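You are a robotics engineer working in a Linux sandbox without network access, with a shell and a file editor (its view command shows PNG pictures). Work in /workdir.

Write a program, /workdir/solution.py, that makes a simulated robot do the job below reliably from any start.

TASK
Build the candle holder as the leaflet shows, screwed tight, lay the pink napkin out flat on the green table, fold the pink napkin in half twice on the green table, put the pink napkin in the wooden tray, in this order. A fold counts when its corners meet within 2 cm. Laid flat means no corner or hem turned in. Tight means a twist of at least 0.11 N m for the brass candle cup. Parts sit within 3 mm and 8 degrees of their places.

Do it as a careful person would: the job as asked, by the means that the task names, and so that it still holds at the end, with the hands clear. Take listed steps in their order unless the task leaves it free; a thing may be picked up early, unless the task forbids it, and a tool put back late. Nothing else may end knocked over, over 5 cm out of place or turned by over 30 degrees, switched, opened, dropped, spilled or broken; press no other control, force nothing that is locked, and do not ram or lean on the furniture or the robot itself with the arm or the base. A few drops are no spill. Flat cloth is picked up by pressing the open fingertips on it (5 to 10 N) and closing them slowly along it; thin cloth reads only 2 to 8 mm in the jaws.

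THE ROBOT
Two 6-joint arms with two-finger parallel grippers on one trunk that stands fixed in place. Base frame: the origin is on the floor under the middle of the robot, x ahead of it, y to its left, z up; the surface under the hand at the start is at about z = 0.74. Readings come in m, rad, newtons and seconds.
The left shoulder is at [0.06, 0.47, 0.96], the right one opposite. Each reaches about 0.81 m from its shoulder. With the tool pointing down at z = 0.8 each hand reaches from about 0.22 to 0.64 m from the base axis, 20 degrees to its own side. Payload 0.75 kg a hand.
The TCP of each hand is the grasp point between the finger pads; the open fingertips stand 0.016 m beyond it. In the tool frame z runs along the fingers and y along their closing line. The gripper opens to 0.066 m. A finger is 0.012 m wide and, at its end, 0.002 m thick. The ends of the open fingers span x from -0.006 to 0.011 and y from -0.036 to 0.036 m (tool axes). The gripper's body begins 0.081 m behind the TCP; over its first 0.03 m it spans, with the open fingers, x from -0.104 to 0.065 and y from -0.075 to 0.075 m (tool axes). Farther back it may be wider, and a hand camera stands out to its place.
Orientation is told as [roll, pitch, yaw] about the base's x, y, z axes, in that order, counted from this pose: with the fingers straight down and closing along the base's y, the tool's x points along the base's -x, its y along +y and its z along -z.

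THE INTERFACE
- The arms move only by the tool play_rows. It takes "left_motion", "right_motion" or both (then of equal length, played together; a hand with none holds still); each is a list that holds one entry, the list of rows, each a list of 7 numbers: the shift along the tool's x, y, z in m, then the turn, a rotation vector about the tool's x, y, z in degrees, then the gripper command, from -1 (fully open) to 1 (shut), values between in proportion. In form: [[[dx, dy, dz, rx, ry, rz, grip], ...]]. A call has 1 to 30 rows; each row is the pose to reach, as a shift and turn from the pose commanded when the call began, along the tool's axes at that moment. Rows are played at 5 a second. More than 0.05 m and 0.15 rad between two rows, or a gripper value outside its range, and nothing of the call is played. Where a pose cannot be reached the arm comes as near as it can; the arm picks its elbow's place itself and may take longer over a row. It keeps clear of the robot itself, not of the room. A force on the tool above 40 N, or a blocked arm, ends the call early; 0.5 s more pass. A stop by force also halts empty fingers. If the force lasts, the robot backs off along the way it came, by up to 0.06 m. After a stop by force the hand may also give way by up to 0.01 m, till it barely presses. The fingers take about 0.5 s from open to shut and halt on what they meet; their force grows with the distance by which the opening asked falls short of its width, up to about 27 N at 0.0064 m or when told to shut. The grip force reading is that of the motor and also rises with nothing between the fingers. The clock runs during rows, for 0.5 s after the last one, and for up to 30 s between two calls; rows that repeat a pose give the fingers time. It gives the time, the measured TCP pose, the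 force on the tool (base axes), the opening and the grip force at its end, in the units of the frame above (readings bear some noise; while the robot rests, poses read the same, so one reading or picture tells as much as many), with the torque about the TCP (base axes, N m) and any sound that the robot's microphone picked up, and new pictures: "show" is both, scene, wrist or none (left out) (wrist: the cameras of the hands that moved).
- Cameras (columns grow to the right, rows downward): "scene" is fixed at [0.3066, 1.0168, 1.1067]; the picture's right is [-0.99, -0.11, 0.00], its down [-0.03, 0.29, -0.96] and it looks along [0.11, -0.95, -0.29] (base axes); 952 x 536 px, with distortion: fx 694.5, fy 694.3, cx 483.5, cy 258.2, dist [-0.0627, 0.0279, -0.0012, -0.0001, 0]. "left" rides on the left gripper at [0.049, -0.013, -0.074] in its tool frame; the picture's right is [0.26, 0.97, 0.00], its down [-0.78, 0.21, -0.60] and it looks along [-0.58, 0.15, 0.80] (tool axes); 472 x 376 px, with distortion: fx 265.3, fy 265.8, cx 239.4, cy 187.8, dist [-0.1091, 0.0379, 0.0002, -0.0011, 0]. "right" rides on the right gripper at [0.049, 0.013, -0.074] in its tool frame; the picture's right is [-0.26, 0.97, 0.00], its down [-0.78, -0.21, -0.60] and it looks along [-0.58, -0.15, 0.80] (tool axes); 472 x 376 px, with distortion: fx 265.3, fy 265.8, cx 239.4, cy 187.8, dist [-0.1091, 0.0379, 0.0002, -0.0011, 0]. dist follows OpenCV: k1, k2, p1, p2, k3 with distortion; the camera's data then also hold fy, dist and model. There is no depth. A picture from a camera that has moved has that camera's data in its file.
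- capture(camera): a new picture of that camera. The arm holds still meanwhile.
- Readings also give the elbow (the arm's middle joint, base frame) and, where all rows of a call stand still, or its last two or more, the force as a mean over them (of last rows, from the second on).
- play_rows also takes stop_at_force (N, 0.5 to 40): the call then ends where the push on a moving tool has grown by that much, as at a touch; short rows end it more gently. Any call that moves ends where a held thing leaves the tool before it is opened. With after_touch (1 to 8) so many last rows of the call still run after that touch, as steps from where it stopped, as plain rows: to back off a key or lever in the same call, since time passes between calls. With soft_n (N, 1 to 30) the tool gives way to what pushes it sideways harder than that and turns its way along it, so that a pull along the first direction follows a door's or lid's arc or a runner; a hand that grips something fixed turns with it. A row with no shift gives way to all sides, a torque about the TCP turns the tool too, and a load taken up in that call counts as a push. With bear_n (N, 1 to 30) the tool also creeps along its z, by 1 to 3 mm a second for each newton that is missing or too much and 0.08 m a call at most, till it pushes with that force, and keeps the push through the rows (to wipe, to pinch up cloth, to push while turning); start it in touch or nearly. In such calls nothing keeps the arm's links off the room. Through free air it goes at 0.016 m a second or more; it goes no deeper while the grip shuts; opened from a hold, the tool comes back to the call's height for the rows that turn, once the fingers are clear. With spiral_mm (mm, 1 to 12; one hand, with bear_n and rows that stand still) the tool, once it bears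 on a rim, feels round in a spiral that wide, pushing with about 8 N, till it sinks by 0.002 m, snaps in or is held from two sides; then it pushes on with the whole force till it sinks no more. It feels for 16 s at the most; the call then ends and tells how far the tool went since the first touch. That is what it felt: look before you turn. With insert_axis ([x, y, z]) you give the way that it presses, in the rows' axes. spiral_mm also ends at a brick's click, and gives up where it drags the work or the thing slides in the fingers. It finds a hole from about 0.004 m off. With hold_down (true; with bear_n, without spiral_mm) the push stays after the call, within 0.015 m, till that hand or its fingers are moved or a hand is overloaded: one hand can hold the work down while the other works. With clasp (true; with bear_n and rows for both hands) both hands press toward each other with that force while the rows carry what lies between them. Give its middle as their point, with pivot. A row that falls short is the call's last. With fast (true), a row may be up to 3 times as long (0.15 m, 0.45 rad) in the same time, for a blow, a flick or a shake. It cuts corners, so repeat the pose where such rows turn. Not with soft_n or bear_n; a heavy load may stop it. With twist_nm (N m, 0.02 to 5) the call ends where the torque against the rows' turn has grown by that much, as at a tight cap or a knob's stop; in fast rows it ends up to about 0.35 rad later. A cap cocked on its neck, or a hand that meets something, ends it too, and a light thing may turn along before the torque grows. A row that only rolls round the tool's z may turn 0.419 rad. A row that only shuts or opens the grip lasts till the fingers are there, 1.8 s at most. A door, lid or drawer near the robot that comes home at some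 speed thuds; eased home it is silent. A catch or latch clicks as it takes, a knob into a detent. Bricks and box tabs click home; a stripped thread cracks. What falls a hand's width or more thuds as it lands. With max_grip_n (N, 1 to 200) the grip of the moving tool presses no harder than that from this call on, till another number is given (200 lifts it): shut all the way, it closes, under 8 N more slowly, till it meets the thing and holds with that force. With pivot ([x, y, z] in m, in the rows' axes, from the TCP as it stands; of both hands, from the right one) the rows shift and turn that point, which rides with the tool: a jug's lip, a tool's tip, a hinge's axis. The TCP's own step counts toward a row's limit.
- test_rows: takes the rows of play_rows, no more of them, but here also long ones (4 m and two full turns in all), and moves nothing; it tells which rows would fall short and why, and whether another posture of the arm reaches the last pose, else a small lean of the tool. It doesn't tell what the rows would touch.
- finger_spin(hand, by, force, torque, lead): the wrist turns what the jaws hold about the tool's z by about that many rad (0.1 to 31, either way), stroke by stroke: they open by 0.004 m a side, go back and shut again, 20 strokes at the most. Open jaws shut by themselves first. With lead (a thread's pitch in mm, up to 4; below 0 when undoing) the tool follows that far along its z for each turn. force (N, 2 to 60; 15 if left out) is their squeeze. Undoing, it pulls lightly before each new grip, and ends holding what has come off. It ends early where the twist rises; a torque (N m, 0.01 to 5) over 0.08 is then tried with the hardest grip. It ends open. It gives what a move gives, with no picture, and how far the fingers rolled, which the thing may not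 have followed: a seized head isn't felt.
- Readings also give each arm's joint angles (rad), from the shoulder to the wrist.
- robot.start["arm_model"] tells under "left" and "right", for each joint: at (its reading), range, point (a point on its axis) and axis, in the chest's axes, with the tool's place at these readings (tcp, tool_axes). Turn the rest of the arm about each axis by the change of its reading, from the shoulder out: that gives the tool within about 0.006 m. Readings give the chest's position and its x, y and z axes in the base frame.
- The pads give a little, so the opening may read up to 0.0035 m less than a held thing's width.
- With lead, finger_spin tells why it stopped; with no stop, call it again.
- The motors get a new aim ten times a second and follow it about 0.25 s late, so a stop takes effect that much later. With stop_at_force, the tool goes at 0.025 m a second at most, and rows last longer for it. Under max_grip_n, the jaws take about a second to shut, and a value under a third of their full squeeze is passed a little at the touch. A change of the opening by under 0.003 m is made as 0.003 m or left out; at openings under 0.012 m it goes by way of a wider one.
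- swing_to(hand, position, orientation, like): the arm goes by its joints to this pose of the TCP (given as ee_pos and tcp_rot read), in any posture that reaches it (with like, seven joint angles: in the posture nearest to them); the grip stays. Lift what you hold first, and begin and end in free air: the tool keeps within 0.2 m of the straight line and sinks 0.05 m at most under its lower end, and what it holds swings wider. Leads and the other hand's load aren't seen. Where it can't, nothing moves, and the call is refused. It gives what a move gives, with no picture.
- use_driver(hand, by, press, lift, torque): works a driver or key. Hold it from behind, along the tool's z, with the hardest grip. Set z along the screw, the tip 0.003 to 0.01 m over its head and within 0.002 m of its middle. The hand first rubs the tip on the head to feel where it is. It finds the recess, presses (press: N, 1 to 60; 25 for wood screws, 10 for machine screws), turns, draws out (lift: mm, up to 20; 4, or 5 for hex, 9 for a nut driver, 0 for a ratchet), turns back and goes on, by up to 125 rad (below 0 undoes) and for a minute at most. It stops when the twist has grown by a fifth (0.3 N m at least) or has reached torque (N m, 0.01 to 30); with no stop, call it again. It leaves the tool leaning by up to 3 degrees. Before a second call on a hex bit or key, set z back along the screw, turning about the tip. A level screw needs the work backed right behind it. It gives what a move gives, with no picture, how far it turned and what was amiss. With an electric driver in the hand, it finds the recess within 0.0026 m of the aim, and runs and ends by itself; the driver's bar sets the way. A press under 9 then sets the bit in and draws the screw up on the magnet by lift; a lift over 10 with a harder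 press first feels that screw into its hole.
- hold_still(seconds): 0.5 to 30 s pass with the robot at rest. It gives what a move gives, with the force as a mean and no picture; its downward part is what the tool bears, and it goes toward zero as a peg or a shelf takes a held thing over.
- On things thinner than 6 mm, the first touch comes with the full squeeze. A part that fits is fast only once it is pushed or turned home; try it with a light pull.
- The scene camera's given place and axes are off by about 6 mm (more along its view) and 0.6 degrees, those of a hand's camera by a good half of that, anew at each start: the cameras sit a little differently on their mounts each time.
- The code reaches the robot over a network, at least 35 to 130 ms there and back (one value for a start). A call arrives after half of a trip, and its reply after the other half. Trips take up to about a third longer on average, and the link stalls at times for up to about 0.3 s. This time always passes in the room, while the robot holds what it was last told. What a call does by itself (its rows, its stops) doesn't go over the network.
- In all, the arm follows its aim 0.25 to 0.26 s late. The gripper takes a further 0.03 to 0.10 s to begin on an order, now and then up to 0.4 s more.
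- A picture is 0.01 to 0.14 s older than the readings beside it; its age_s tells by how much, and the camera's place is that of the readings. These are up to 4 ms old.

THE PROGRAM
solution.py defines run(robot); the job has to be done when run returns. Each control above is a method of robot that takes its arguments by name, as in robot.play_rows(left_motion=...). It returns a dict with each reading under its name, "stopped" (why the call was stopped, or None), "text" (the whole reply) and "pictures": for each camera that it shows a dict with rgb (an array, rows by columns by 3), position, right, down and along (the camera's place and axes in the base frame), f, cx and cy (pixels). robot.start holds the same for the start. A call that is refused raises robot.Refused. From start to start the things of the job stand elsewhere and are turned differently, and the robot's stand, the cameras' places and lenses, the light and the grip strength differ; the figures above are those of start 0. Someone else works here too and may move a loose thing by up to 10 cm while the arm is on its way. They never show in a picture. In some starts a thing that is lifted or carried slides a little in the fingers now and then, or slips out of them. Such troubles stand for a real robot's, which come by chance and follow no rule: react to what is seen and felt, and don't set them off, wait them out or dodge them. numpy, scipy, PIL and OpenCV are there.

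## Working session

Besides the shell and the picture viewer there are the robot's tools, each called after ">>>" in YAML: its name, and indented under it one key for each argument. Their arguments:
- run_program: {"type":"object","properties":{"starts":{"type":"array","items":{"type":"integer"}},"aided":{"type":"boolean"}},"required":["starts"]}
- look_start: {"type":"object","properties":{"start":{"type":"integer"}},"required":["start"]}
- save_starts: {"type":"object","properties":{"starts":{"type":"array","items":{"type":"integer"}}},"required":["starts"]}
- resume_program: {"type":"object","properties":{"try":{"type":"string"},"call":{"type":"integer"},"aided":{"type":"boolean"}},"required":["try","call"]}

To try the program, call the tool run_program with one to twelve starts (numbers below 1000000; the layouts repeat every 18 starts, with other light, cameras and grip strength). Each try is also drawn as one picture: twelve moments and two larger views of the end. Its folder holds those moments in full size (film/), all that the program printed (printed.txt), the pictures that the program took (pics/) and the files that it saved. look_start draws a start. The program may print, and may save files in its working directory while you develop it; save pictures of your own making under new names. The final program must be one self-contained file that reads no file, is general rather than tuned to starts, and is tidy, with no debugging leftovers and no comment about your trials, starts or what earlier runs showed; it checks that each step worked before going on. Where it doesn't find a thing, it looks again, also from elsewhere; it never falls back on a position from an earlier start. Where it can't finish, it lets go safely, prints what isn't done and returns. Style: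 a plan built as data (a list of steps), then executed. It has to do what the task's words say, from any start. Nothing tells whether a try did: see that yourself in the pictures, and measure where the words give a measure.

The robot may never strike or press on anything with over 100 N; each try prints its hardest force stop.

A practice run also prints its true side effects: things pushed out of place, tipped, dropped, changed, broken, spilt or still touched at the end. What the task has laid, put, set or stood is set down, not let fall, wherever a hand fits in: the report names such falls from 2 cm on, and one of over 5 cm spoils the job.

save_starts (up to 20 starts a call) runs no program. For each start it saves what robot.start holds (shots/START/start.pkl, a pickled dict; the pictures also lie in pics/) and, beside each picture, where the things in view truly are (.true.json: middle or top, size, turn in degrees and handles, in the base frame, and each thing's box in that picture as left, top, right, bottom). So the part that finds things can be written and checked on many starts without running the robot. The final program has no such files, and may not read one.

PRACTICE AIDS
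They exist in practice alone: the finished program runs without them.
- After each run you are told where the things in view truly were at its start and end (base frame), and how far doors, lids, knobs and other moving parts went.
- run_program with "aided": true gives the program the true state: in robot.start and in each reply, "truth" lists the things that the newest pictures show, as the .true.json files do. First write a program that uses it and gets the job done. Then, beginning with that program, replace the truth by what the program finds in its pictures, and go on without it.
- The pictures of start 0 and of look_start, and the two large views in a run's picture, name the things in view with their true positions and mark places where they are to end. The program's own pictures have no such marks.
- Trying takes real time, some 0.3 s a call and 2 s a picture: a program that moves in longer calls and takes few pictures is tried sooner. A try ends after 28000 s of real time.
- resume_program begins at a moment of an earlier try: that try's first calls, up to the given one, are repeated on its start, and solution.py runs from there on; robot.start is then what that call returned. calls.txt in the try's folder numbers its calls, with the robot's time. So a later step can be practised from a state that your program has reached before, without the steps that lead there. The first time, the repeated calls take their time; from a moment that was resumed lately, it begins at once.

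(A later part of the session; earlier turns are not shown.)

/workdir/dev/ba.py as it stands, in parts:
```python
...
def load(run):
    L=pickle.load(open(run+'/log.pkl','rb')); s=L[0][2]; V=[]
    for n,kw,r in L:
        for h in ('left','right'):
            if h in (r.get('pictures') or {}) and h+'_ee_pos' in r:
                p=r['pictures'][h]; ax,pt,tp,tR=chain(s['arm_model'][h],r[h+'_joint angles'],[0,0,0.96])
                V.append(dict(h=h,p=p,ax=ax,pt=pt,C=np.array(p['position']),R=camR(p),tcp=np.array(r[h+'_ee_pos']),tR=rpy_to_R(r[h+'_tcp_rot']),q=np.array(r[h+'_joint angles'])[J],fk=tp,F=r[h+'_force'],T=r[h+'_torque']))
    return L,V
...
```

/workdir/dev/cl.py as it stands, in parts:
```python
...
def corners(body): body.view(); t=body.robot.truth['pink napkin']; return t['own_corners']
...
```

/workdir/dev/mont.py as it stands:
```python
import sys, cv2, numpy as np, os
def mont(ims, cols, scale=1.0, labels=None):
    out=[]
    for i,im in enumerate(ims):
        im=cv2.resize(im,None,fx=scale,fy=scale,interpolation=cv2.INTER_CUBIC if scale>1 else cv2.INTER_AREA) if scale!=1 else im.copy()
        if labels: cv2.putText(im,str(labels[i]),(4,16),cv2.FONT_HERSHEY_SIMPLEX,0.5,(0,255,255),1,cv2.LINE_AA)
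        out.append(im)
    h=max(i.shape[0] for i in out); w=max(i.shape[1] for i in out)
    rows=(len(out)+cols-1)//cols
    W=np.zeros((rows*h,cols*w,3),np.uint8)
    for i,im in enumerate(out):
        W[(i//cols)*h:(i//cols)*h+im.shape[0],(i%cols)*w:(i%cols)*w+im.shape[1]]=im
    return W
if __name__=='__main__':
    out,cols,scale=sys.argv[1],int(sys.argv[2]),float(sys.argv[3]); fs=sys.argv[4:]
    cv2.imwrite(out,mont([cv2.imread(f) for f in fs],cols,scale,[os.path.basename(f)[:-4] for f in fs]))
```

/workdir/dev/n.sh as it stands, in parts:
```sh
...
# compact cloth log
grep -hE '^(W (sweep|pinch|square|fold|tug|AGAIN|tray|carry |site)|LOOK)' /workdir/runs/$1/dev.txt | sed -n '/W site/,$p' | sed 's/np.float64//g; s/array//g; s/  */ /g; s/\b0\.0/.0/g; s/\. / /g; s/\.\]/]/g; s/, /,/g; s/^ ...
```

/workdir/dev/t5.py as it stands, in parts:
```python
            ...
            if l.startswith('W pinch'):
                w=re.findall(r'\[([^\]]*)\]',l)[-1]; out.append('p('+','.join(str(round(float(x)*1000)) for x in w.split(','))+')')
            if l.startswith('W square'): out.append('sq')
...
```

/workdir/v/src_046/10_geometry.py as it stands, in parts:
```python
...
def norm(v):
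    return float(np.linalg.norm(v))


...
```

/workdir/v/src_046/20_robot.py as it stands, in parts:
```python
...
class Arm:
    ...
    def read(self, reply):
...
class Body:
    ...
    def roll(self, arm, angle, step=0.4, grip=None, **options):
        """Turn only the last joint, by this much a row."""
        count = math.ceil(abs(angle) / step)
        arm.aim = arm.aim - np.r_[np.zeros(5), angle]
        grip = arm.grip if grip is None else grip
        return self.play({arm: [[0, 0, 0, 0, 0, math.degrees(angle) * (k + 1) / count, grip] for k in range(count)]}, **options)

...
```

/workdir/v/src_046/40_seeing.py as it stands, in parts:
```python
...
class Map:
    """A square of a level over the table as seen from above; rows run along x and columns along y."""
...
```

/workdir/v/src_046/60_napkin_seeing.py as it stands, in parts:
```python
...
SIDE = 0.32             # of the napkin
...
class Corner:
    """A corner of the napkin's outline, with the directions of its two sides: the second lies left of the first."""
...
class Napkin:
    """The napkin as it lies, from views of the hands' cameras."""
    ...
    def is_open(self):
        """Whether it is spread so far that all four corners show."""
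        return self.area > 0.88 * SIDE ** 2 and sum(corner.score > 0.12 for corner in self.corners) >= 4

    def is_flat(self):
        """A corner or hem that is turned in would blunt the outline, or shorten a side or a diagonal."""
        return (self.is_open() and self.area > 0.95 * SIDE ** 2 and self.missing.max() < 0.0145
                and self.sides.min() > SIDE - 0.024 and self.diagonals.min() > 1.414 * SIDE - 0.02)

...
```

```bash
cd /workdir; cat dev/lib.py; cat > dev/d2.py <<'EOF'
exec(open('/workdir/dev/lib.py').read())
def mk(d):
    n=Napkin.__new__(Napkin); n.map=Map.__new__(Map); n.map.step=d['step']
    n.rim,n.area,n.centre,n.quad,n.sizes,n.angle,n.middle=[d[k] for k in('rim','area','centre','quad','sizes','angle','middle')]
    n.corners=[]
    for xy,a,b,i,s in d['corners']:
        c=Corner(xy,a,b,i); c.score=s; n.corners.append(c)
    return n
RUNS=[pickle.load(open(f,'rb')) for f in sorted(glob.glob('v/looks/*.pkl'))]
EOF
cat > dev/d3.py <<'EOF'
exec(open('/workdir/dev/d2.py').read())
for run in RUNS:
    if not run or run[0]['run'][:3]<sys.argv[1]: continue
    print(run[0]['run'])
    for d in run:
        n=mk(d); t=d['true']; 
        act=' '.join((a.split()[1]+(' '+' '.join(a.split()[2:4]) if a.split()[1]=='sweep' else '')) if a.split()[1]!='pinch' else str([round(1000*float(x),1) for x in a[a.rindex('[')+1:-1].split(',')]) for a in d['acts'])
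        ts=np.linalg.norm(t[:,:2]-np.roll(t[:,:2],1,0),axis=1)
        print('  ',d['n'],act[-46:].ljust(46),f'A{n.area/SIDE**2:.2f}',(1000*n.sides).round().astype(int),(1000*n.missing).round().astype(int),(1000*n.diagonals).round().astype(int),[round(c.score,1) for c in n.corners[:4]],'F' if n.is_flat() else 'O' if n.is_open() else '')
EOF
python3 dev/d3.py 046 | sed 's/np.float64//g'
```

```text
import glob
exec(''.join(open(f).read() for f in sorted(glob.glob('/workdir/src/*.py'))+['/workdir/dev/devtools.py']))
import sys; sys.path.insert(0,"/workdir/dev")
from mont import mont
def bgr(x): return np.ascontiguousarray(x[:,:,::-1])
047_start0
   31                                                A0.32 [196 141 121 210] [ 14  20  29 238] [223 238] [(0.8), (0.3), (0.1), (0.0)] 
   55 sweep -1 284 [2.3, 2.3]                        A0.97 [314 313 295 295] [ 1 13  7  4] [430 430] [(0.9), (0.8), (0.8), (0.3)] O
   67 square                                         A0.97 [315 307 296 316] [ 1 12  1  8] [434 439] [(0.9), (0.6), (0.4), (0.2)] F
   115                                                A0.47 [157 303 154 287] [5 4 0 7] [332 335] [(0.9), (0.9), (0.9), (0.3)] 
   136 sweep -1 309 [6.1, 4.2]                        A0.49 [154 315 166 295] [3 3 4 8] [340 349] [(0.9), (0.8), (0.5), (0.1)] 
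   157 sweep 1 306 [2.3, 4.2]                         A0.30 [275 178 307  77] [  3   7   0 126] [261 359] [(0.7), (0.5), (0.3), (0.3)] 
   181 sweep 1 380 [2.3, 2.3]                         A0.31 [218 106 156 327] [ 3  1  1 49] [245 278] [(0.7), (0.4), (0.4), (0.2)] 
   204 sweep -1 347 [2.7, 2.3]                        A0.60 [285 307 147 230] [25 27 14  7] [321 345] [(0.8), (0.3), (0.2)] 
047_start1
   21                                                A0.36 [211 125 164 201] [ 20  19   6 125] [249 239] [(0.8), (0.4), (0.3), (0.1)] 
   42 sweep -1 297 [2.4, 2.1]                        A0.94 [290 306 314 305] [ 2  9  3 16] [426 432] [(0.9), (0.8), (0.6), (0.0)] 
   63 sweep -1 309 [2.4, 2.4]                        A1.00 [320 314 316 303] [ 2  4  1 11] [440 447] [(0.9), (0.9), (0.9), (0.9)] F
047_start10
   26                                                A0.35 [189 121 163 230] [  0  22  17 118] [248 234] [(0.9), (0.4), (0.3), (0.0)] 
   50 sweep -1 299 [3.2, 2.3]                        A0.94 [298 318 309 258] [13  4  6 17] [412 422] [(0.8), (0.8), (0.3), (0.3)] O
   62 square                                         A0.62 [231 230 217 282] [27  1  5 16] [338 340] [(0.9), (0.5), (0.4), (0.2)] 
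   76 sweep 1 252 [2.3, 0.0]                         A0.54 [257 239 213 190] [61  5  5  8] [331 302] [(0.4), (0.4), (0.2), (0.1)] 
   100 sweep 1 288 [12.2, 2.6]                        A0.73 [262 212 274 306] [19  3 31 30] [322 410] [(1.0), (0.6), (0.5), (0.2)] 
   122 sweep -1 278 [3.2, 2.3]                        A0.98 [282 298 314 307] [16  5  7 26] [424 424] [(0.8), (0.4), (0.2), (0.0)] 
   136 sweep -1 302 [0.0, 2.0]                        A0.94 [286 274 312 308] [10  7  9 27] [422 411] [(0.8), (0.7), (0.4), (0.0)] 
   157 sweep -1 278 [2.9, 2.3]                        A0.97 [288 306 310 304] [ 5  3  6 25] [440 414] [(0.8), (0.7), (0.5), (0.0)] 
   171 sweep 1 274 [0.0, 2.3]                         A0.97 [302 307 316 289] [ 1  1  6 22] [440 418] [(0.8), (0.5), (0.4), (0.0)] 
   185 sweep -1 312 [2.3, 0.0]                        A0.95 [287 265 313 303] [ 6 10 10 23] [430 394] [(0.7), (0.2), (0.1), (0.0)] 
   206 sweep 1 313 [2.3, 2.6]                         A0.97 [307 301 313 306] [5 3 8 1] [440 427] [(0.8), (0.7), (0.7), (0.6)] O
   218 square                                         A0.99 [310 314 314 306] [4 4 8 0] [441 439] [(0.8), (0.8), (0.8), (0.7)] F
047_start15
   26                                                A0.25 [196  76 159 154] [150   6  21 126] [196 220] [(0.5), (0.4), (0.4), (0.0)] 
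   48 sweep -1 231 [3.0, 2.7]                        A0.39 [ 91 319 220 251] [32 28 18 32] [318 312] [(0.8), (0.1), (0.0), (0.0)] 
   70 sweep 1 272 [2.3, 2.3]                         A0.76 [313 240 263 259] [13 16 11  3] [391 368] [(0.4), (0.2), (0.1)] 
   91 sweep -1 256 [2.7, 1.9]                        A0.90 [311 273 310 288] [7 7 4 6] [409 427] [(0.9), (0.5), (0.4), (0.4)] O
   103 square                                         A0.82 [299 263 306 287] [3 5 3 5] [423 394] [(0.8), (0.5), (0.4), (0.3)] 
   117 sweep 1 294 [2.3, 0.0]                         A0.84 [301 268 308 272] [ 5  5 10  4] [415 399] [(0.9), (0.4), (0.4), (0.2)] 
   138 sweep -1 271 [2.7, 2.3]                        A0.86 [302 283 298 296] [ 2  2  5 15] [430 403] [(0.9), (0.8), (0.6), (0.1)] 
   152 sweep 1 293 [0.0, 2.3]                         A0.86 [300 282 297 296] [ 4  2 10 14] [427 404] [(0.8), (0.7), (0.7), (0.5)] 
   173 sweep 1 302 [2.3, 2.3]                         A0.91 [302 279 313 312] [2 4 4 9] [425 428] [(0.9), (0.9), (0.5), (0.2)] O
   185 square                                         A0.87 [302 278 310 307] [ 1  4  1 13] [435 411] [(0.8), (0.8), (0.7), (0.2)] 
   201 sweep -1 313 [2.3, 0.0]                        A0.87 [304 282 296 308] [ 1  7  5 10] [434 406] [(0.8), (0.7), (0.6), (0.3)] 
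047_start22
   21                                                A0.33 [166 167 130 214] [  5  38  11 119] [244 235] [(0.9), (0.7), (0.1), (0.1)] 
   43 sweep -1 317 [2.5, 2.2]                        A0.99 [308 321 313 311] [3 5 2 9] [439 446] [(0.9), (0.9), (0.9), (0.8)] F
047_start29
   21                                                A0.29 [206 112 165 168] [ 16   6   4 141] [229 230] [(0.9), (0.7), (0.2), (0.1)] 
   42 sweep -1 310 [2.1, 2.1]                        A0.97 [312 303 303 312] [8 3 2 9] [431 439] [(0.9), (0.9), (0.8), (0.7)] O
   54 square                                         A0.98 [314 301 311 316] [8 4 1 9] [439 440] [(0.9), (0.9), (0.8), (0.7)] F
047_start33
   21                                                A0.25 [193  74 160 154] [195   1  21 116] [197 215] [(0.5), (0.3), (0.3), (0.2)] 
   43 sweep -1 254 [13.3, 2.7]                       A0.42 [273 136 254 172] [30 13 16 11] [354 242] [(0.8), (0.2), (0.1), (0.1)] 
   68 sweep 1 267 [2.4, 2.4]                         A0.60 [206 220 289 211] [ 4 11 24  5] [306 344] [(0.9), (0.5), (0.4), (0.2)] 
   83 sweep -1 317 [2.4, 0.3]                        A0.57 [198 215 278 215] [ 4 13 12 14] [306 330] [(0.7), (0.5), (0.4), (0.2)] 
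047_start4
   21                                                A0.33 [167 164 131 212] [  6  39  12 121] [243 233] [(0.9), (0.7), (0.0), (0.0)] 
   42 sweep -1 317 [2.2, 2.0]                        A0.97 [310 315 310 306] [ 4  6  2 10] [433 444] [(0.9), (0.9), (0.9), (0.8)] F
   159                                                A0.46 [153 277 148 301] [10  6 10  9] [331 321] [(0.8), (0.6), (0.5), (0.4)] 
   180 sweep -1 298 [3.6, 3.9]                        A0.42 [155 254 115 298] [ 7 19 36 16] [313 298] [(0.5), (0.3), (0.1), (0.1)] 
   200 sweep 1 322 [2.9, 2.0]                         A0.45 [156 275 133 305] [10  7 30 11] [347 298] [(0.7), (0.6), (0.1), (0.0)] 
047_start40
   21                                                A0.33 [168 160 137 214] [  5  42  12 118] [244 234] [(0.9), (0.8), (0.0)] 
   43 sweep -1 317 [2.5, 2.1]                        A0.98 [310 316 312 310] [ 1  6  3 10] [436 446] [(0.9), (0.9), (0.9), (0.8)] F
047_start51
   21                                                A0.25 [197  74 158 153] [ 90   1  21 125] [195 218] [(0.5), (0.3), (0.3), (0.2)] 
   45 sweep -1 254 [2.2, 2.7]                        A0.41 [291 127 277 230] [ 1  4  3 21] [346 316] [(0.8), (0.1), (0.1), (0.1)] 
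   70 sweep 1 247 [2.4, 12.2]                        A0.92 [307 281 307 301] [ 3  1  2 15] [413 433] [(0.9), (0.8), (0.6), (0.5)] O
   82 square                                         A0.65 [223 233 250 302] [12  1 13 14] [391 316] [(0.7), (0.7), (0.3), (0.1)] 
   107 sweep 1 313 [2.7, 3.2]                         A0.91 [309 280 305 293] [ 1  2  6 10] [419 421] [(0.9), (0.7), (0.6), (0.4)] O
   117 square                                         A0.57 [199 222 231 298] [ 8  0 13  9] [372 293] [(0.6), (0.3), (0.2), (0.2)] 
   139 sweep -1 273 [2.2, 1.9]                        A0.51 [196 259 199 255] [11 20  4 24] [331 317] [(0.3), (0.2), (0.1), (0.1)] 
   160 sweep 1 280 [2.4, 3.0]                         A0.78 [266 244 265 283] [ 8 16 17 11] [374 373] [(0.7), (0.2), (0.1), (0.1)] 
   182 sweep -1 266 [2.4, 2.4]                        A0.83 [308 230 307 265] [ 5  1 16  5] [406 382] [(0.8), (0.8), (0.7), (0.2)] 
   197 sweep 1 269 [2.4, 0.0]                         A0.81 [307 226 302 248] [10  3 11  7] [392 379] [(0.9), (0.8), (0.5), (0.0)] 
047_start58
   21                                                A0.33 [168 161 136 213] [  5  41  12 126] [244 233] [(0.9), (0.7), (0.1), (0.1)] 
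   42 sweep -1 318 [2.3, 2.2]                        A0.98 [312 317 308 309] [2 7 2 8] [436 445] [(0.9), (0.9), (0.9), (0.8)] F
   151                                                A0.47 [156 292 155 273] [ 8  4  5 16] [324 320] [(0.9), (0.5), (0.5), (0.4)] 
   172 sweep -1 302 [3.5, 3.9]                        A0.50 [154 316 148 314] [12  6  2  5] [344 355] [(0.8), (0.7), (0.5), (0.4)] 
047_start69
   21                                                A0.25 [193  77 158 154] [112  11  21 113] [196 217] [(0.5), (0.3), (0.2), (0.1)] 
   44 sweep -1 311 [4.0, 4.3]                        A0.33 [281  90 231 162] [ 9 16  3 65] [235 326] [(0.6), (0.2), (0.1), (0.1)] 
   61 sweep 1 317 [0.0, 0.0]                         A0.25 [275 135 190  88] [ 2  6 89 27] [275 233] [(0.5), (0.3), (0.2), (0.2)] 
   78 sweep 1 351 [0.0, 0.0]                         A0.26 [285 133 208  85] [  1   7 117  28] [284 248] [(0.9), (0.6), (0.3), (0.0)] 
   104 sweep 1 389 [2.2, 3.0]                         A0.35 [219 148 126 302] [16 15 20 11] [252 286] [(0.5), (0.1), (0.0), (0.0)] 
   126 sweep -1 307 [3.2, 2.9]                        A0.70 [262 305 263 192] [ 6 13 17  8] [333 379] [(0.6), (0.4), (0.2), (0.0)] 
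   148 sweep -1 308 [2.4, 3.1]                        A0.96 [309 306 314 299] [1 8 5 5] [438 430] [(0.7), (0.7), (0.7), (0.1)] O
   158 square                                         A0.98 [311 307 310 319] [1 6 3 2] [436 445] [(0.9), (0.8), (0.8), (0.8)] F
```

```bash
cd /workdir; cat > dev/d4.py <<'EOF'
exec(open('/workdir/dev/d2.py').read())
rows=[]
for run in RUNS:
    for a,d in zip(run,run[1:]):
        if any(x.startswith('W square') for x in d['acts']) and not any(x.startswith('W sweep') for x in d['acts']):
            n,m=mk(a),mk(d)
            rows.append((n.area/SIDE**2,f"{a['run']} {a['n']} A{n.area/SIDE**2:.2f} {(1000*n.sides).round().astype(int)} {(1000*n.missing).round().astype(int)} {(1000*n.diagonals).round().astype(int)} {[round(float(c.score),1) for c in n.corners[:4]]} -> A{m.area/SIDE**2:.2f} {(1000*m.sides).round().astype(int)} {(1000*m.missing).round().astype(int)} {'F' if m.is_flat() else ''}"))
for r in sorted(rows): print(r[1])
EOF
python3 dev/d4.py
```

```text
040_start29 56 A0.80 [303 288 225 298] [ 9  6  4 11] [404 380] [0.9, 0.6, 0.5, 0.2] -> A0.76 [306 292 197 307] [6 4 2 5] 
040_start15 193 A0.83 [314 238 294 268] [ 7  3  3 15] [412 377] [0.9, 0.2, 0.2, 0.1] -> A0.82 [312 254 291 292] [ 5  7  1 12] 
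040_start51 145 A0.84 [310 281 303 268] [ 3  2  6 10] [396 425] [0.9, 0.7, 0.5, 0.3] -> A0.82 [306 277 306 278] [2 1 5 3] 
040_start15 91 A0.84 [299 271 276 290] [13  1 16 15] [426 375] [0.6, 0.4, 0.3, 0.2] -> A0.90 [310 272 286 305] [ 5  4 10  9] 
040_start51 212 A0.85 [313 287 303 277] [6 1 3 3] [404 430] [0.9, 0.8, 0.8, 0.2] -> A0.84 [310 280 306 279] [4 3 3 1] 
040_start33 101 A0.87 [299 300 254 312] [ 8 19  6  4] [427 396] [0.9, 0.9, 0.0, 0.0] -> A0.97 [305 311 288 317] [ 1 22  5  4] 
040_start51 200 A0.88 [316 282 303 274] [7 7 3 2] [422 409] [0.9, 0.9, 0.8, 0.5] -> A0.85 [313 287 303 277] [6 1 3 3] 
040_start51 133 A0.88 [313 280 301 276] [4 9 2 2] [420 408] [0.9, 0.8, 0.5, 0.1] -> A0.84 [310 281 303 268] [ 3  2  6 10] 
045_start0 67 A0.89 [308 280 288 309] [ 4 15  2  5] [411 427] [0.9, 0.8, 0.3, 0.3] -> A0.99 [314 312 311 315] [ 4 12  1  4] F
040_start33 89 A0.89 [302 311 253 307] [ 4 10  8  4] [409 420] [0.9, 0.7, 0.2, 0.1] -> A0.87 [299 300 254 312] [ 8 19  6  4] 
044_start10 89 A0.90 [302 307 313 249] [13  5  1  9] [425 402] [0.9, 0.9, 0.3, 0.2] -> A0.88 [296 304 304 270] [9 0 2 2] 
047_start15 91 A0.90 [311 273 310 288] [7 7 4 6] [409 427] [0.9, 0.5, 0.4, 0.4] -> A0.82 [299 263 306 287] [3 5 3 5] 
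040_start15 103 A0.90 [310 272 286 305] [ 5  4 10  9] [407 421] [0.9, 0.8, 0.2, 0.2] -> A0.95 [314 281 306 310] [6 1 8 5] 
040_start40 42 A0.91 [277 318 311 303] [ 7  6  3 28] [422 432] [0.9, 0.9, 0.7, 0.1] -> A0.99 [308 316 315 318] [ 4  5  0 13] F
047_start15 173 A0.91 [302 279 313 312] [2 4 4 9] [425 428] [0.9, 0.9, 0.5, 0.2] -> A0.87 [302 278 310 307] [ 1  4  1 13] 
044_start15 128 A0.91 [317 303 304 261] [ 1  5  6 15] [419 419] [0.9, 0.8, 0.8, 0.2] -> A0.95 [319 307 309 269] [ 2  3  7 16] 
044_start10 77 A0.91 [312 305 305 263] [11  3  5 24] [418 421] [0.8, 0.8, 0.4, 0.3] -> A0.90 [302 307 313 249] [13  5  1  9] 
047_start51 107 A0.91 [309 280 305 293] [ 1  2  6 10] [419 421] [0.9, 0.7, 0.6, 0.4] -> A0.57 [199 222 231 298] [ 8  0 13  9] 
044_start8 108 A0.92 [299 305 302 303] [ 1  8 10  4] [421 434] [0.8, 0.7, 0.7, 0.3] -> A0.98 [316 308 307 306] [ 2  8 10  1] F
045_start0 55 A0.92 [313 282 280 297] [ 5 19  6  4] [419 409] [0.9, 0.9, 0.8, 0.1] -> A0.89 [308 280 288 309] [ 4 15  2  5] 
040_start4 42 A0.92 [274 318 311 286] [7 5 2 2] [424 415] [0.9, 0.9, 0.7, 0.4] -> A0.95 [297 316 312 307] [4 4 2 6] 
047_start51 70 A0.92 [307 281 307 301] [ 3  1  2 15] [413 433] [0.9, 0.8, 0.6, 0.5] -> A0.65 [223 233 250 302] [12  1 13 14] 
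044_start15 152 A0.92 [317 304 306 266] [ 2  5  5 18] [425 419] [0.9, 0.9, 0.9, 0.2] -> A0.92 [317 302 305 266] [ 1  5  4 19] 
045_start47 64 A0.92 [308 301 290 317] [11  2  8  8] [433 427] [0.9, 0.9, 0.6, 0.5] -> A0.99 [315 311 311 316] [6 1 6 6] F
040_start47 54 A0.93 [313 280 301 313] [4 8 2 6] [417 436] [0.9, 0.9, 0.8, 0.5] -> A0.98 [313 296 314 315] [3 8 0 4] 
047_start10 50 A0.94 [298 318 309 258] [13  4  6 17] [412 422] [0.8, 0.8, 0.3, 0.3] -> A0.62 [231 230 217 282] [27  1  5 16] 
045_start3 133 A0.94 [316 311 313 284] [9 0 4 9] [435 431] [0.8, 0.8, 0.6, 0.4] -> A0.94 [310 306 313 299] [7 1 4 4] 
045_start29 42 A0.95 [309 303 304 308] [6 2 3 9] [421 444] [0.9, 0.9, 0.7, 0.5] -> A0.98 [315 290 312 312] [ 6 16  1  8] 
040_start15 113 A0.95 [314 281 306 310] [6 1 8 5] [443 412] [0.9, 0.8, 0.6, 0.0] -> A0.95 [313 282 305 313] [5 1 6 8] 
040_start4 52 A0.95 [297 316 312 307] [4 4 2 6] [426 446] [0.9, 0.9, 0.8, 0.8] -> A0.98 [310 318 314 314] [3 4 1 4] F
040_start15 125 A0.95 [313 282 305 313] [5 1 6 8] [427 430] [0.9, 0.8, 0.5, 0.1] -> A0.96 [314 286 310 310] [7 6 8 6] 
044_start15 140 A0.95 [319 307 309 269] [ 2  3  7 16] [440 411] [0.9, 0.9, 0.9, 0.1] -> A0.92 [317 304 306 266] [ 2  5  5 18] 
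044_start1 150 A0.95 [309 278 316 306] [26  3  6  7] [432 423] [0.9, 0.8, 0.8, 0.2] -> A0.97 [317 284 317 305] [27  5  3  5] 
044_start3 78 A0.95 [309 282 288 304] [6 3 6 5] [437 398] [0.8, 0.7, 0.5, 0.2] -> A0.97 [315 297 309 314] [7 4 6 3] F
040_start33 177 A0.95 [312 300 304 309] [ 4 13  6  6] [438 428] [0.8, 0.8, 0.7, 0.5] -> A0.99 [313 311 312 317] [3 8 4 4] F
045_start3 43 A0.96 [302 307 306 308] [9 1 1 8] [429 435] [0.9, 0.9, 0.8, 0.4] -> A0.98 [300 309 314 312] [11  0  2  7] F
040_start65 42 A0.96 [301 306 314 305] [ 7  7  3 16] [424 442] [0.9, 0.7, 0.4] -> A0.99 [317 307 310 301] [ 4 11  1 16] 
040_start47 78 A0.96 [312 295 314 311] [ 3 10  0  4] [433 438] [0.9, 0.9, 0.8, 0.4] -> A0.99 [314 308 314 314] [3 8 0 4] F
040_start33 123 A0.96 [306 309 289 315] [ 2 20  7  4] [442 421] [0.9, 0.9, 0.6, 0.0] -> A0.97 [305 308 287 320] [ 3 22  5  5] 
044_start29 42 A0.96 [305 297 307 310] [ 6 12  3  9] [425 436] [0.9, 0.9, 0.6, 0.5] -> A0.98 [310 307 313 313] [6 8 2 9] F
044_start1 93 A0.96 [319 277 315 310] [18  4  5  4] [431 434] [0.9, 0.9, 0.5, 0.2] -> A0.98 [317 282 316 311] [26  4  4 10] 
045_start65 63 A0.96 [293 307 315 316] [7 6 3 6] [421 448] [0.9, 0.9, 0.9, 0.9] -> A1.01 [313 316 317 315] [9 5 3 5] F
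040_start47 42 A0.96 [312 276 309 313] [ 5 15  1  9] [431 424] [0.9, 0.9, 0.5, 0.3] -> A0.93 [313 280 301 313] [4 8 2 6] 
044_start0 77 A0.96 [316 320 291 298] [ 4  5 12  5] [428 437] [0.9, 0.9, 0.9, 0.8] -> A0.99 [316 318 307 313] [ 3  4  0 10] F
047_start69 148 A0.96 [309 306 314 299] [1 8 5 5] [438 430] [0.7, 0.7, 0.7, 0.1] -> A0.98 [311 307 310 319] [1 6 3 2] F
045_start29 66 A0.96 [315 289 313 315] [ 6 13  1  6] [433 438] [0.9, 0.9, 0.9, 0.3] -> A1.00 [315 312 314 317] [8 8 0 5] F
044_start15 116 A0.97 [322 314 309 258] [ 2  6 15 14] [445 403] [0.8, 0.8, 0.7, 0.1] -> A0.91 [317 303 304 261] [ 1  5  6 15] 
047_start0 55 A0.97 [314 313 295 295] [ 1 13  7  4] [430 430] [0.9, 0.8, 0.8, 0.3] -> A0.97 [315 307 296 316] [ 1 12  1  8] F
047_start29 42 A0.97 [312 303 303 312] [8 3 2 9] [431 439] [0.9, 0.9, 0.8, 0.7] -> A0.98 [314 301 311 316] [8 4 1 9] F
044_start1 69 A0.97 [315 283 314 303] [12  6  2 11] [415 444] [0.9, 0.9, 0.5, 0.4] -> A0.97 [314 280 316 312] [17  5  4 11] 
044_start11 101 A0.97 [296 308 316 310] [8 6 5 1] [429 441] [0.9, 0.7, 0.7, 0.6] -> A1.00 [317 314 318 309] [4 6 4 3] F
047_start10 206 A0.97 [307 301 313 306] [5 3 8 1] [440 427] [0.8, 0.7, 0.7, 0.6] -> A0.99 [310 314 314 306] [4 4 8 0] F
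045_start8 82 A0.97 [313 312 302 304] [4 3 7 4] [438 432] [0.9, 0.9, 0.9, 0.7] -> A0.99 [314 312 307 310] [4 3 8 4] F
040_start33 113 A0.97 [305 311 288 317] [ 1 22  5  4] [432 432] [0.9, 0.9, 0.6, 0.0] -> A0.96 [306 309 289 315] [ 2 20  7  4] 
044_start1 174 A0.97 [315 283 317 309] [25  4  5  6] [433 432] [0.9, 0.9, 0.8, 0.2] -> A0.98 [317 287 317 307] [24  5  4  6] 
044_start1 81 A0.97 [314 280 316 312] [17  5  4 11] [431 434] [0.9, 0.9, 0.3, 0.2] -> A0.96 [319 277 315 310] [18  4  5  4] 
044_start1 138 A0.97 [316 271 318 308] [27  3  6  7] [428 431] [0.9, 0.9, 0.8, 0.2] -> A0.95 [309 278 316 306] [26  3  6  7] 
044_start1 162 A0.97 [317 284 317 305] [27  5  3  5] [428 437] [0.9, 0.9, 0.7, 0.2] -> A0.97 [315 283 317 309] [25  4  5  6] 
044_start33 122 A0.97 [315 318 300 302] [ 4  8 16  3] [430 443] [0.9, 0.9, 0.8, 0.0] -> A1.00 [315 316 309 313] [ 5  3 12  4] F
044_start10 143 A0.97 [308 309 308 314] [9 2 5 3] [428 449] [0.9, 0.9, 0.8, 0.5] -> A1.01 [313 318 317 314] [8 1 5 4] F
044_start4 42 A0.98 [309 314 310 305] [ 7  6  3 10] [430 445] [0.9, 0.9, 0.8, 0.8] -> A1.00 [315 318 313 311] [ 4  7  0 10] F
044_start1 105 A0.98 [317 282 316 311] [26  4  4 10] [425 441] [0.9, 0.9, 0.1, 0.1] -> A0.97 [315 280 317 311] [27  4  5  9] 
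045_start29 54 A0.98 [315 290 312 312] [ 6 16  1  8] [439 430] [0.9, 0.9, 0.9, 0.4] -> A0.96 [315 289 313 315] [ 6 13  1  6] 
040_start47 66 A0.98 [313 296 314 315] [3 8 0 4] [439 436] [0.9, 0.9, 0.8, 0.6] -> A0.96 [312 295 314 311] [ 3 10  0  4] 
044_start22 42 A0.98 [304 316 311 310] [8 4 3 9] [431 446] [0.9, 0.9, 0.9, 0.4] -> A0.99 [311 318 313 313] [ 4  5  1 10] F
044_start1 207 A0.99 [321 281 317 312] [25  4  4  4] [431 440] [0.9, 0.9, 0.9, 0.2] -> A0.98 [317 284 318 310] [25  4  5  2] 
040_start11 42 A1.00 [313 317 315 306] [3 5 3 8] [431 454] [0.9, 0.9, 0.6, 0.6] -> A1.02 [319 318 319 313] [6 4 1 9] F
```

```bash
cd /workdir; cat > dev/d5.py <<'EOF'
exec(open('/workdir/dev/d2.py').read())
import re
rows=[]
for run in RUNS:
    for k,(a,d) in enumerate(zip(run,run[1:])):
        sw=[x for x in d['acts'] if x.startswith('W sweep')]
        pin=[x for x in d['acts'] if x.startswith('W pinch')]
        n,m=mk(a),mk(d)
        if not sw or n.area<0.72*SIDE**2: continue
        pl=np.array([[float(v) for v in g.split()] for g in re.findall(r'\[([^\]]*)\]',sw[0])])
        w=[round(1000*float(x),1) for x in pin[0][pin[0].rindex('[')+1:-1].split(',')] if pin else [9,9]
        if min(w)<0.8: continue
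        mids=(n.quad+np.roll(n.quad,1,0))/2; h=np.linalg.norm(mids-pl.mean(0),axis=1).argmin(); s=n.sides
        adv=s[h]-(s[h-1]+s[(h+1)%4])/2
        j=k+1
        while j+1<len(run) and any(x.startswith('W square') for x in run[j+1]['acts']): j+=1
        e=mk(run[j])
        rows.append((adv,f"{adv*1000:4.0f} {'LNRF'[h]} {a['run']} {a['n']} A{n.area/SIDE**2:.2f} {(1000*n.sides).round().astype(int)} {(1000*n.missing).round().astype(int)} {w} -> A{m.area/SIDE**2:.2f} {(1000*m.sides).round().astype(int)} {(1000*m.missing).round().astype(int)} {'F' if e.is_flat() else ''}"))
for r in sorted(rows): print(r[1])
EOF
python3 dev/d5.py
```

```text
 -83 N 040_start15 69 A0.85 [310 220 296 284] [ 8  4  7 19] [1.9, 2.3] -> A0.84 [299 271 276 290] [13  1 16 15] 
 -74 F 044_start15 214 A0.90 [318 279 309 240] [ 7  4 10 18] [1.9, 1.9] -> A0.86 [308 270 306 267] [7 5 8 1] 
 -59 N 040_start15 172 A0.95 [313 255 315 303] [ 9  5  6 13] [2.7, 3.4] -> A0.83 [314 238 294 268] [ 7  3  3 15] 
 -48 N 047_start15 70 A0.76 [313 240 263 259] [13 16 11  3] [2.7, 1.9] -> A0.90 [311 273 310 288] [7 7 4 6] 
 -47 F 044_start1 320 A0.91 [314 290 314 267] [ 7  9 12 30] [1.8, 2.1] -> A0.85 [221 268 316 312] [ 7  7 10 21] 
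 -39 F 045_start10 50 A0.93 [304 296 307 267] [20  2  4  7] [1.2, 2.0] -> A0.82 [274 286 276 250] [23  2 18  6] 
 -38 N 040_start51 178 A0.87 [314 275 313 280] [1 3 5 2] [1.9, 1.6] -> A0.88 [316 282 303 274] [7 7 3 2] 
 -37 N 047_start15 117 A0.84 [301 268 308 272] [ 5  5 10  4] [2.7, 2.3] -> A0.86 [302 283 298 296] [ 2  2  5 15] 
 -30 F 044_start10 101 A0.88 [296 304 304 270] [9 0 2 2] [4.9, 2.0] -> A0.92 [304 304 290 305] [ 8  1  6 16] 
 -29 F 040_start51 224 A0.84 [310 280 306 279] [4 3 3 1] [1.6, 1.6] -> A0.88 [312 283 299 293] [3 1 4 7] 
 -28 F 040_start51 157 A0.82 [306 277 306 278] [2 1 5 3] [1.6, 2.2] -> A0.87 [314 275 313 280] [1 3 5 2] 
 -27 N 044_start1 277 A0.96 [308 284 314 275] [13  3  5 23] [2.1, 6.6] -> A0.93 [322 297 315 267] [ 5  7  7 25] 
 -26 N 047_start10 136 A0.94 [286 274 312 308] [10  7  9 27] [2.9, 2.3] -> A0.97 [288 306 310 304] [ 5  3  6 25] 
 -22 N 040_start51 70 A0.78 [290 247 248 298] [24 24 11  3] [1.9, 1.9] -> A0.73 [278 298 217 283] [ 2 13  3  2] 
 -22 N 047_start51 160 A0.78 [266 244 265 283] [ 8 16 17 11] [2.4, 2.4] -> A0.83 [308 230 307 265] [ 5  1 16  5] 
 -21 N 044_start1 298 A0.93 [322 297 315 267] [ 5  7  7 25] [1.8, 1.8] -> A0.91 [314 290 314 267] [ 7  9 12 30] 
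 -16 N 045_start10 85 A0.84 [288 267 278 254] [22  9 15  1] [2.0, 2.6] -> A0.88 [296 253 297 305] [26 16  7  6] 
 -10 F 044_start1 186 A0.98 [317 287 317 307] [24  5  4  6] [2.1, 1.8] -> A0.99 [321 281 317 312] [25  4  4  4] 
  -9 N 040_start33 68 A0.97 [297 289 300 318] [13 20  2  2] [2.0, 2.0] -> A0.89 [302 311 253 307] [ 4 10  8  4] 
  -5 N 040_start29 89 A0.90 [285 281 287 314] [ 5 20  4 10] [2.1, 2.1] -> A0.99 [315 316 314 306] [2 5 3 8] F
  -4 F 044_start1 117 A0.97 [315 280 317 311] [27  4  5  9] [1.8, 1.8] -> A0.97 [316 271 318 308] [27  3  6  7] 
  -3 N 045_start11 58 A0.91 [299 303 312 291] [22  1  2 16] [1.5, 1.5] -> A1.02 [319 319 319 301] [1 3 3 8] F
  -3 N 044_start33 101 A0.91 [309 301 299 288] [ 8 26 25  4] [2.0, 2.0] -> A0.97 [315 318 300 302] [ 4  8 16  3] F
  -3 F 047_start15 152 A0.86 [300 282 297 296] [ 4  2 10 14] [2.3, 2.3] -> A0.91 [302 279 313 312] [2 4 4 9] 
  -2 F 040_start15 137 A0.96 [314 286 310 310] [7 6 8 6] [1.5, 1.5] -> A0.98 [319 285 314 295] [ 6  6  5 10] 
   1 N 044_start15 178 A0.91 [316 309 300 242] [ 1  5  7 19] [2.3, 1.9] -> A0.91 [319 281 301 261] [ 7  5 10 16] 
   2 F 044_start0 102 A0.99 [313 309 311 314] [5 4 1 9] [1.9, 2.3] -> A0.99 [302 311 314 315] [4 6 3 3] F
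   3 F 047_start10 185 A0.95 [287 265 313 303] [ 6 10 10 23] [2.3, 2.6] -> A0.97 [307 301 313 306] [5 3 8 1] F
   4 F 045_start10 128 A0.98 [315 279 308 315] [26  5  7  6] [1.7, 1.7] -> A0.99 [318 279 312 316] [25  5  2  4] 
   4 N 047_start1 42 A0.94 [290 306 314 305] [ 2  9  3 16] [2.4, 2.4] -> A1.00 [320 314 316 303] [ 2  4  1 11] F
   5 F 045_start65 42 A0.92 [307 289 301 309] [ 8  9  4 10] [1.9, 1.9] -> A0.96 [293 307 315 316] [7 6 3 6] F
   5 F 044_start8 87 A0.85 [310 300 267 294] [ 0  9  5 11] [1.8, 1.8] -> A0.92 [299 305 302 303] [ 1  8 10  4] F
   6 F 044_start8 234 A0.99 [306 323 299 308] [11  9  6  4] [1.8, 1.8] -> A0.93 [290 293 298 312] [12 15  7 15] 
   7 R 044_start15 94 A0.89 [257 324 304 270] [16  2  2 17] [1.9, 1.5] -> A0.97 [322 314 309 258] [ 2  6 15 14] 
   8 F 044_start10 122 A0.92 [304 304 290 305] [ 8  1  6 16] [2.0, 2.0] -> A0.97 [308 309 308 314] [9 2 5 3] F
   8 F 045_start10 107 A0.88 [296 253 297 305] [26 16  7  6] [2.0, 1.7] -> A0.98 [315 279 308 315] [26  5  7  6] 
  11 F 044_start1 255 A0.95 [288 287 310 310] [10  4  9 27] [2.1, 2.1] -> A0.96 [308 284 314 275] [13  3  5 23] 
  15 L 045_start8 60 A0.91 [308 291 274 295] [ 2  2 18  7] [2.1, 2.4] -> A0.97 [313 312 302 304] [4 3 7 4] F
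  15 R 047_start10 100 A0.73 [262 212 274 306] [19  3 31 30] [3.2, 2.3] -> A0.98 [282 298 314 307] [16  5  7 26] 
  18 N 040_start33 156 A0.97 [307 316 288 309] [ 6 22  3  6] [2.0, 2.0] -> A0.95 [312 300 304 309] [ 4 13  6  6] F
  21 N 045_start58 72 A0.93 [283 312 300 312] [10 10  1  6] [1.6, 2.0] -> A1.00 [312 321 311 312] [3 4 0 7] F
  22 R 044_start1 219 A0.98 [317 284 318 310] [25  4  5  2] [2.1, 1.8] -> A0.98 [292 293 316 308] [11  6  7 26] 
  23 N 040_start51 112 A0.83 [298 296 248 287] [23 18  2  6] [1.9, 1.9] -> A0.88 [313 280 301 276] [4 9 2 2] 
  24 F 040_start33 135 A0.97 [305 308 287 320] [ 3 22  5  5] [2.0, 7.1] -> A0.97 [307 316 288 309] [ 6 22  3  6] 
  26 N 040_start69 67 A0.79 [304 295 234 265] [11  8 49 17] [1.9, 1.9] -> A0.99 [306 315 312 310] [5 4 4 6] F
  30 N 045_start3 112 A0.91 [268 310 292 300] [15  5  9  2] [2.5, 1.9] -> A0.94 [316 311 313 284] [9 0 4 9] 
  36 F 040_start51 91 A0.73 [278 298 217 283] [ 2 13  3  2] [1.9, 4.3] -> A0.83 [298 296 248 287] [23 18  2  6] 
  41 F 044_start11 80 A0.77 [284 291 233 299] [ 4  8  4 13] [1.9, 1.5] -> A0.97 [296 308 316 310] [8 6 5 1] F
  56 F 040_start29 68 A0.76 [306 292 197 307] [6 4 2 5] [2.1, 2.1] -> A0.90 [285 281 287 314] [ 5 20  4 10] 
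```

```bash
cd /workdir; for b in 040 044 045 046 047; do echo $b $(cat runs/${b}_start*/dev.txt | grep -E '^W (sweep|pinch|STEP)' | grep -A1 '^W sweep' | grep '^W pinch' | python3 -c "
import sys
n=m=t=0
for l in sys.stdin:
    w=[float(x) for x in l[l.rindex('[')+1:-2].split(',')]
    n+=len(w); m+=sum(x<0.0008 for x in w); t+=sum(x>0.005 for x in w)
print(n,'hands',m,'missed',t,'thick')"); done; grep -hE '^W (sweep|pinch)' runs/047_start10/dev.txt runs/047_start15/dev.txt runs/047_start69/dev.txt | cut -c1-150 | head -70; diff v/src_046/65_napkin.py src/65_napkin.py | head -120
```

```text
040 66 hands 2 missed 2 thick
044 96 hands 9 missed 4 thick
045 54 hands 5 missed 0 thick
046 4 hands 0 missed 1 thick
047 98 hands 13 missed 4 thick
W sweep -1 299 0 0.36 4.68 [ 0.3686 -0.0406] [ 0.4367 -0.2232]
W pinch [10, 10] [0.0125, 0.0133] [0.0032, 0.0023]
W sweep 1 252 0 -0.09 4.55 [0.5392 0.1753] [ 0.5222 -0.0119]
W pinch [13, 16] [0.0142, 0.0125] [0.0023, 0.0]
W sweep 1 288 0.3 0.2 3.7 [0.486  0.1928] [0.5218 0.0133]
W pinch [12, 12] [0.0148, 0.0142] [0.0122, 0.0026]
W sweep -1 278 0 1.29 3.63 [ 0.3788 -0.07  ] [ 0.5862 -0.13  ]
W pinch [16, 11] [0.013, 0.0139] [0.0032, 0.0023]
W sweep -1 302 0 -0.02 3.77 [0.343  0.0771] [ 0.338  -0.1625]
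W pinch [12, 11] [0.0136, 0.0125] [0.0, 0.002]
W sweep -1 278 0 0.01 4.42 [0.3342 0.0578] [ 0.3362 -0.1571]
W pinch [17, 14] [0.0145, 0.0142] [0.0029, 0.0023]
W sweep 1 274 0 -0.05 3.94 [0.6373 0.0687] [ 0.6277 -0.1413]
W pinch [12, 9] [0.0133, 0.013] [0.0, 0.0023]
W sweep -1 312 0 -0.03 3.19 [0.3402 0.1256] [ 0.3331 -0.1246]
W pinch [12, 11] [0.013, 0.0125] [0.0023, 0.0]
W sweep 1 313 0.6 -0.03 3.13 [0.6312 0.1185] [ 0.6245 -0.1202]
W pinch [10, 9] [0.0125, 0.0136] [0.0023, 0.0026]
W sweep -1 231 0 -1.12 3.47 [0.5259 0.1   ] [0.4115 0.0447]
W pinch [10, 11] [0.0137, 0.0144] [0.003, 0.0027]
W sweep 1 272 0 -0.23 3.47 [0.5595 0.1688] [ 0.5178 -0.0065]
W pinch [15, 8] [0.0129, 0.0141] [0.0023, 0.0023]
W sweep -1 256 0 0.19 3.31 [0.3217 0.1297] [ 0.3568 -0.0532]
W pinch [10, 9] [0.0293, 0.0289] [0.0027, 0.0019]
W sweep 1 294 0 0.04 4.43 [0.601  0.1287] [ 0.61  -0.103]
W pinch [15, 15] [0.0205, 0.0213] [0.0023, 0.0]
W sweep -1 271 0 0.03 4.15 [0.3174 0.1305] [ 0.3245 -0.0784]
W pinch [10, 9] [0.0144, 0.0141] [0.0027, 0.0023]
W sweep 1 293 0 -0.03 4.32 [0.5963 0.1313] [ 0.5903 -0.0996]
W pinch [13, 11] [0.0141, 0.0144] [0.0, 0.0023]
W sweep 1 302 0 0.01 6.48 [0.5923 0.1369] [ 0.5943 -0.1007]
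W pinch [10, 13] [0.0125, 0.0129] [0.0023, 0.0023]
W sweep -1 313 0 1.46 5.23 [ 0.3318 -0.0852] [ 0.583  -0.1126]
W pinch [14, 8] [0.0125, 0.0125] [0.0023, 0.0]
W sweep -1 311 0 -0.69 3.38 [0.5222 0.1002] [0.4612 0.0265]
W pinch [14, 12] [0.0138, 0.0142] [0.004, 0.0043]
W sweep 1 317 0 -0.27 3.1 [ 0.4871 -0.0585] [ 0.4458 -0.2057]
W pinch [-2, 1] [0.0141, 0.0128] [0.0, 0.0]
W sweep 1 351 0 -0.78 2.4 [ 0.5175 -0.0485] [ 0.3785 -0.1881]
W pinch [-2, 1] [0.014, 0.0141] [0.0, 0.0]
W sweep 1 389 0 -0.77 2.46 [ 0.5155 -0.0453] [ 0.3777 -0.1884]
W pinch [12, 12] [0.014, 0.0128] [0.0022, 0.003]
W sweep -1 307 0 0.71 3.83 [0.4603 0.0167] [ 0.593  -0.1391]
W pinch [8, 12] [0.0129, 0.0143] [0.0032, 0.0029]
W sweep -1 308 0 -0.02 3.69 [0.3074 0.1468] [ 0.3032 -0.0995]
W pinch [13, 12] [0.0139, 0.0127] [0.0024, 0.0031]
W pinch [20, 8] [0.0143, 0.0133] [0.0023, 0.0023]
W pinch hard [0.0023, 0.0019]
W pinch [16, 18] [0.0292, 0.0303] [0.0022, 0.0028]
W pinch hard [0.0022, 0.0022]
11c11
< SHORT_SPAN = -0.118     # and the second, for which they swap sides
---
> SHORT_SPAN = 0.118      # and the second
14c14,15
< WEDGED = 0.0075         # and more than this if a crease stands crosswise between them
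---
> WEDGED = 0.01           # and more than this if a crease stands crosswise between them
> DOUBLED = 0.0026        # pressed hard, they read more than this on a ridge of two layers
116c117
<         """For the hands that hold a crease across a site's heading. A span below zero swaps the hands."""
---
>         """For the hands that hold a crease across a site's heading."""
124c125
<                 + self.crease_stations(site, span + math.copysign(TAUT, span), [(0, FOLD_DROP + 0.03, 0, 0.9)]))
---
>                 + self.crease_stations(site, span + TAUT, [(0, FOLD_DROP + 0.03, 0, 0.9)]))
126,129c127,135
<     def laying(self, site, span):
<         """Stations to trail the hanging halves over a site and lay their crease along its side."""
<         return self.crease_stations(site, span + math.copysign(TAUT, span), [(0.15, FOLD_DROP + 0.028, 0, 0.9), (0.14, FOLD_DROP + 0.01, 0, 0.9),
<                                                  (0.04, FOLD_DROP - 0.035, 0.25, 0.9), (-0.055, 0.013, 0.5, 0.3)])
---
>     def laying(self, site, span, tilt):
>         """Stations to trail the hanging halves over a site and lay their crease along its side.
> 
>         The less the layers bend at the tilted fingers, the less they shift against each other.
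>         """
>         stations = self.crease_stations(site, span + TAUT, [(0.13, FOLD_DROP + 0.028, 0, 0.9), (0.125, FOLD_DROP + 0.01, tilt / 2, 0.9),
>                                                             (0.035, FOLD_DROP - 0.035, tilt, 0.9), (-0.055, 0.04 * tilt, tilt, tilt - 0.2)])
>         stations[-1][self.body.left].slack = 0.15
>         return stations
158c164
<     def rise(self, arms, shift=(0, 0)):
---
>     def rise(self, arms):
160c166
<         self.body.move({arm: [(arm.pos + np.r_[shift, 0.05], arm.rot)] for arm in arms}, speed=0.1)
---
>         self.body.move({arm: [raised(arm.pose, 0.05)] for arm in arms}, speed=0.1)
163,169c169,170
<     def gather(self, arms, wide, narrow):
<         """Close the fingers slowly from one gap to another."""
<         widths = np.arange(wide - 0.004, max(narrow - 0.001, 0.0125), -0.004)
<         if narrow:
<             self.body.still(arms, [grip_for(width) for width in widths])
<         elif self.body.still(arms, [grip_for(width) for width in widths] + [1, 1]):
<             self.body.still(arms, [1, 1])
---
>     def pinch(self, poses, gap, press, astride=False):
>         """Pinch up the cloth under the fingertips, gently, and make sure that each hand has it.
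171,174c172
<     def pinch(self, poses, gap, press, astride=False, ease=0.0):
<         """Pinch up the cloth under the fingertips, and make sure that each hand has it.
< 
<         Fingers that stop pressing at the gap ease, and only then shut, also get the layer beneath.
---
>         The fingers stop pressing before they shut, so that they also get a layer beneath.
179c177,180
<         self.gather(poses, gap, ease)
---
>         body.still(poses, [grip_for(width) for width in np.linspace(gap, 0.014, 10)[1:]], max_grip_n=12)
>         w0 = [arm.width for arm in poses]
>         if not astride and dev_variant(body) % 2:
>             body.still(poses, [1, 1, 1], max_grip_n=8)
181,189c182,183
<         if ease:
<             self.gather(poses, ease, 0)
<         w = [arm.width for arm in poses]
<         if astride: [body.view(arm) for arm in poses]
<         if ease and max(w) > WEDGED:
<             self.release(poses)
<             raise Again("the layers have wedged between the fingers")
<         body.move({arm: [raised(pose, 0.025)] for arm, pose in poses.items()}, speed=0.08)
<         say("W pinch", f, w, [arm.width for arm in poses])
---
>         body.still(poses, [1, 1, 1], max_grip_n=4)
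>         say("W pinch", f, w0, [arm.width for arm in poses])
191,192c185
<             body.move({arm: [raised(pose, 0.008)] for arm, pose in poses.items()}, speed=0.08)
<             self.release(poses)
---
>             self.unpinch(poses, gap)
194a188,193
>     def unpinch(self, poses, gap):
>         """Open the fingers on the table, so that they spread again what they have gathered."""
>         self.body.follow({arm: [pose] * 2 for arm, pose in poses.items()}, press=[2, 4], max_grip_n=12)
>         self.body.still(poses, [grip_for(width) for width in np.linspace(0.014, gap + 0.004, 8)])
>         self.rise(poses)
> 
202,204c201,204
<     def release(self, arms, shift=(0, 0)):
<         self.body.still(arms, [grip_for(0.02), grip_for(0.033)])
<         self.rise(arms, shift)
---
>     def release(self, arms, shift):
>         self.body.still(arms, [grip_for(0.015), grip_for(0.025)], max_grip_n=12)
>         self.body.move({arm: [(arm.pos + np.r_[shift, 0.004], arm.rot)] for arm in arms}, speed=0.06)
>         self.rise(arms)
292c292
<         self.carry(poses[1:-6], 0.15, rest=3)
---
>         self.carry([{arm: raised(pose, 0.025) for arm, pose in poses[0].items()}] + poses[1:-6], 0.15, rest=3)
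297c297
<                     grip=[grip_for(width) for width in np.minimum(0.014 + 0.0072 * np.arange(8), 0.05)], press=2)
---
>                     grip=[grip_for(width) for width in np.minimum(0.014 + 0.0072 * np.arange(8), 0.05)], press=2, max_grip_n=12)
332,333c332,333
<     def fold(self, start, span, sites, gap, ease=0.0):
<         """Pinch a crease across the heading of start, lift it so that the halves hang together, and lay them down.
---
>     def plan_fold(self, start, span, sites, tilt):
>         """Poses to pinch a crease across the heading of start, lift it so that the halves hang together, and lay them down.
335c335
<         They go onto that site where the hands change their lean least; it is returned.
---
>         They go onto that site where the hands change their lean least; it is returned too.
339,340c339,340
<             midway = (start[0] + site[0] + 0.15 * toward(site[1])) / 2, start[1] + wrap(site[1] - start[1]) / 2
<             cost, poses = self.plan(self.lifting(start, span) + self.lifting(midway, span)[1:] + self.laying(site, span), 60)
```

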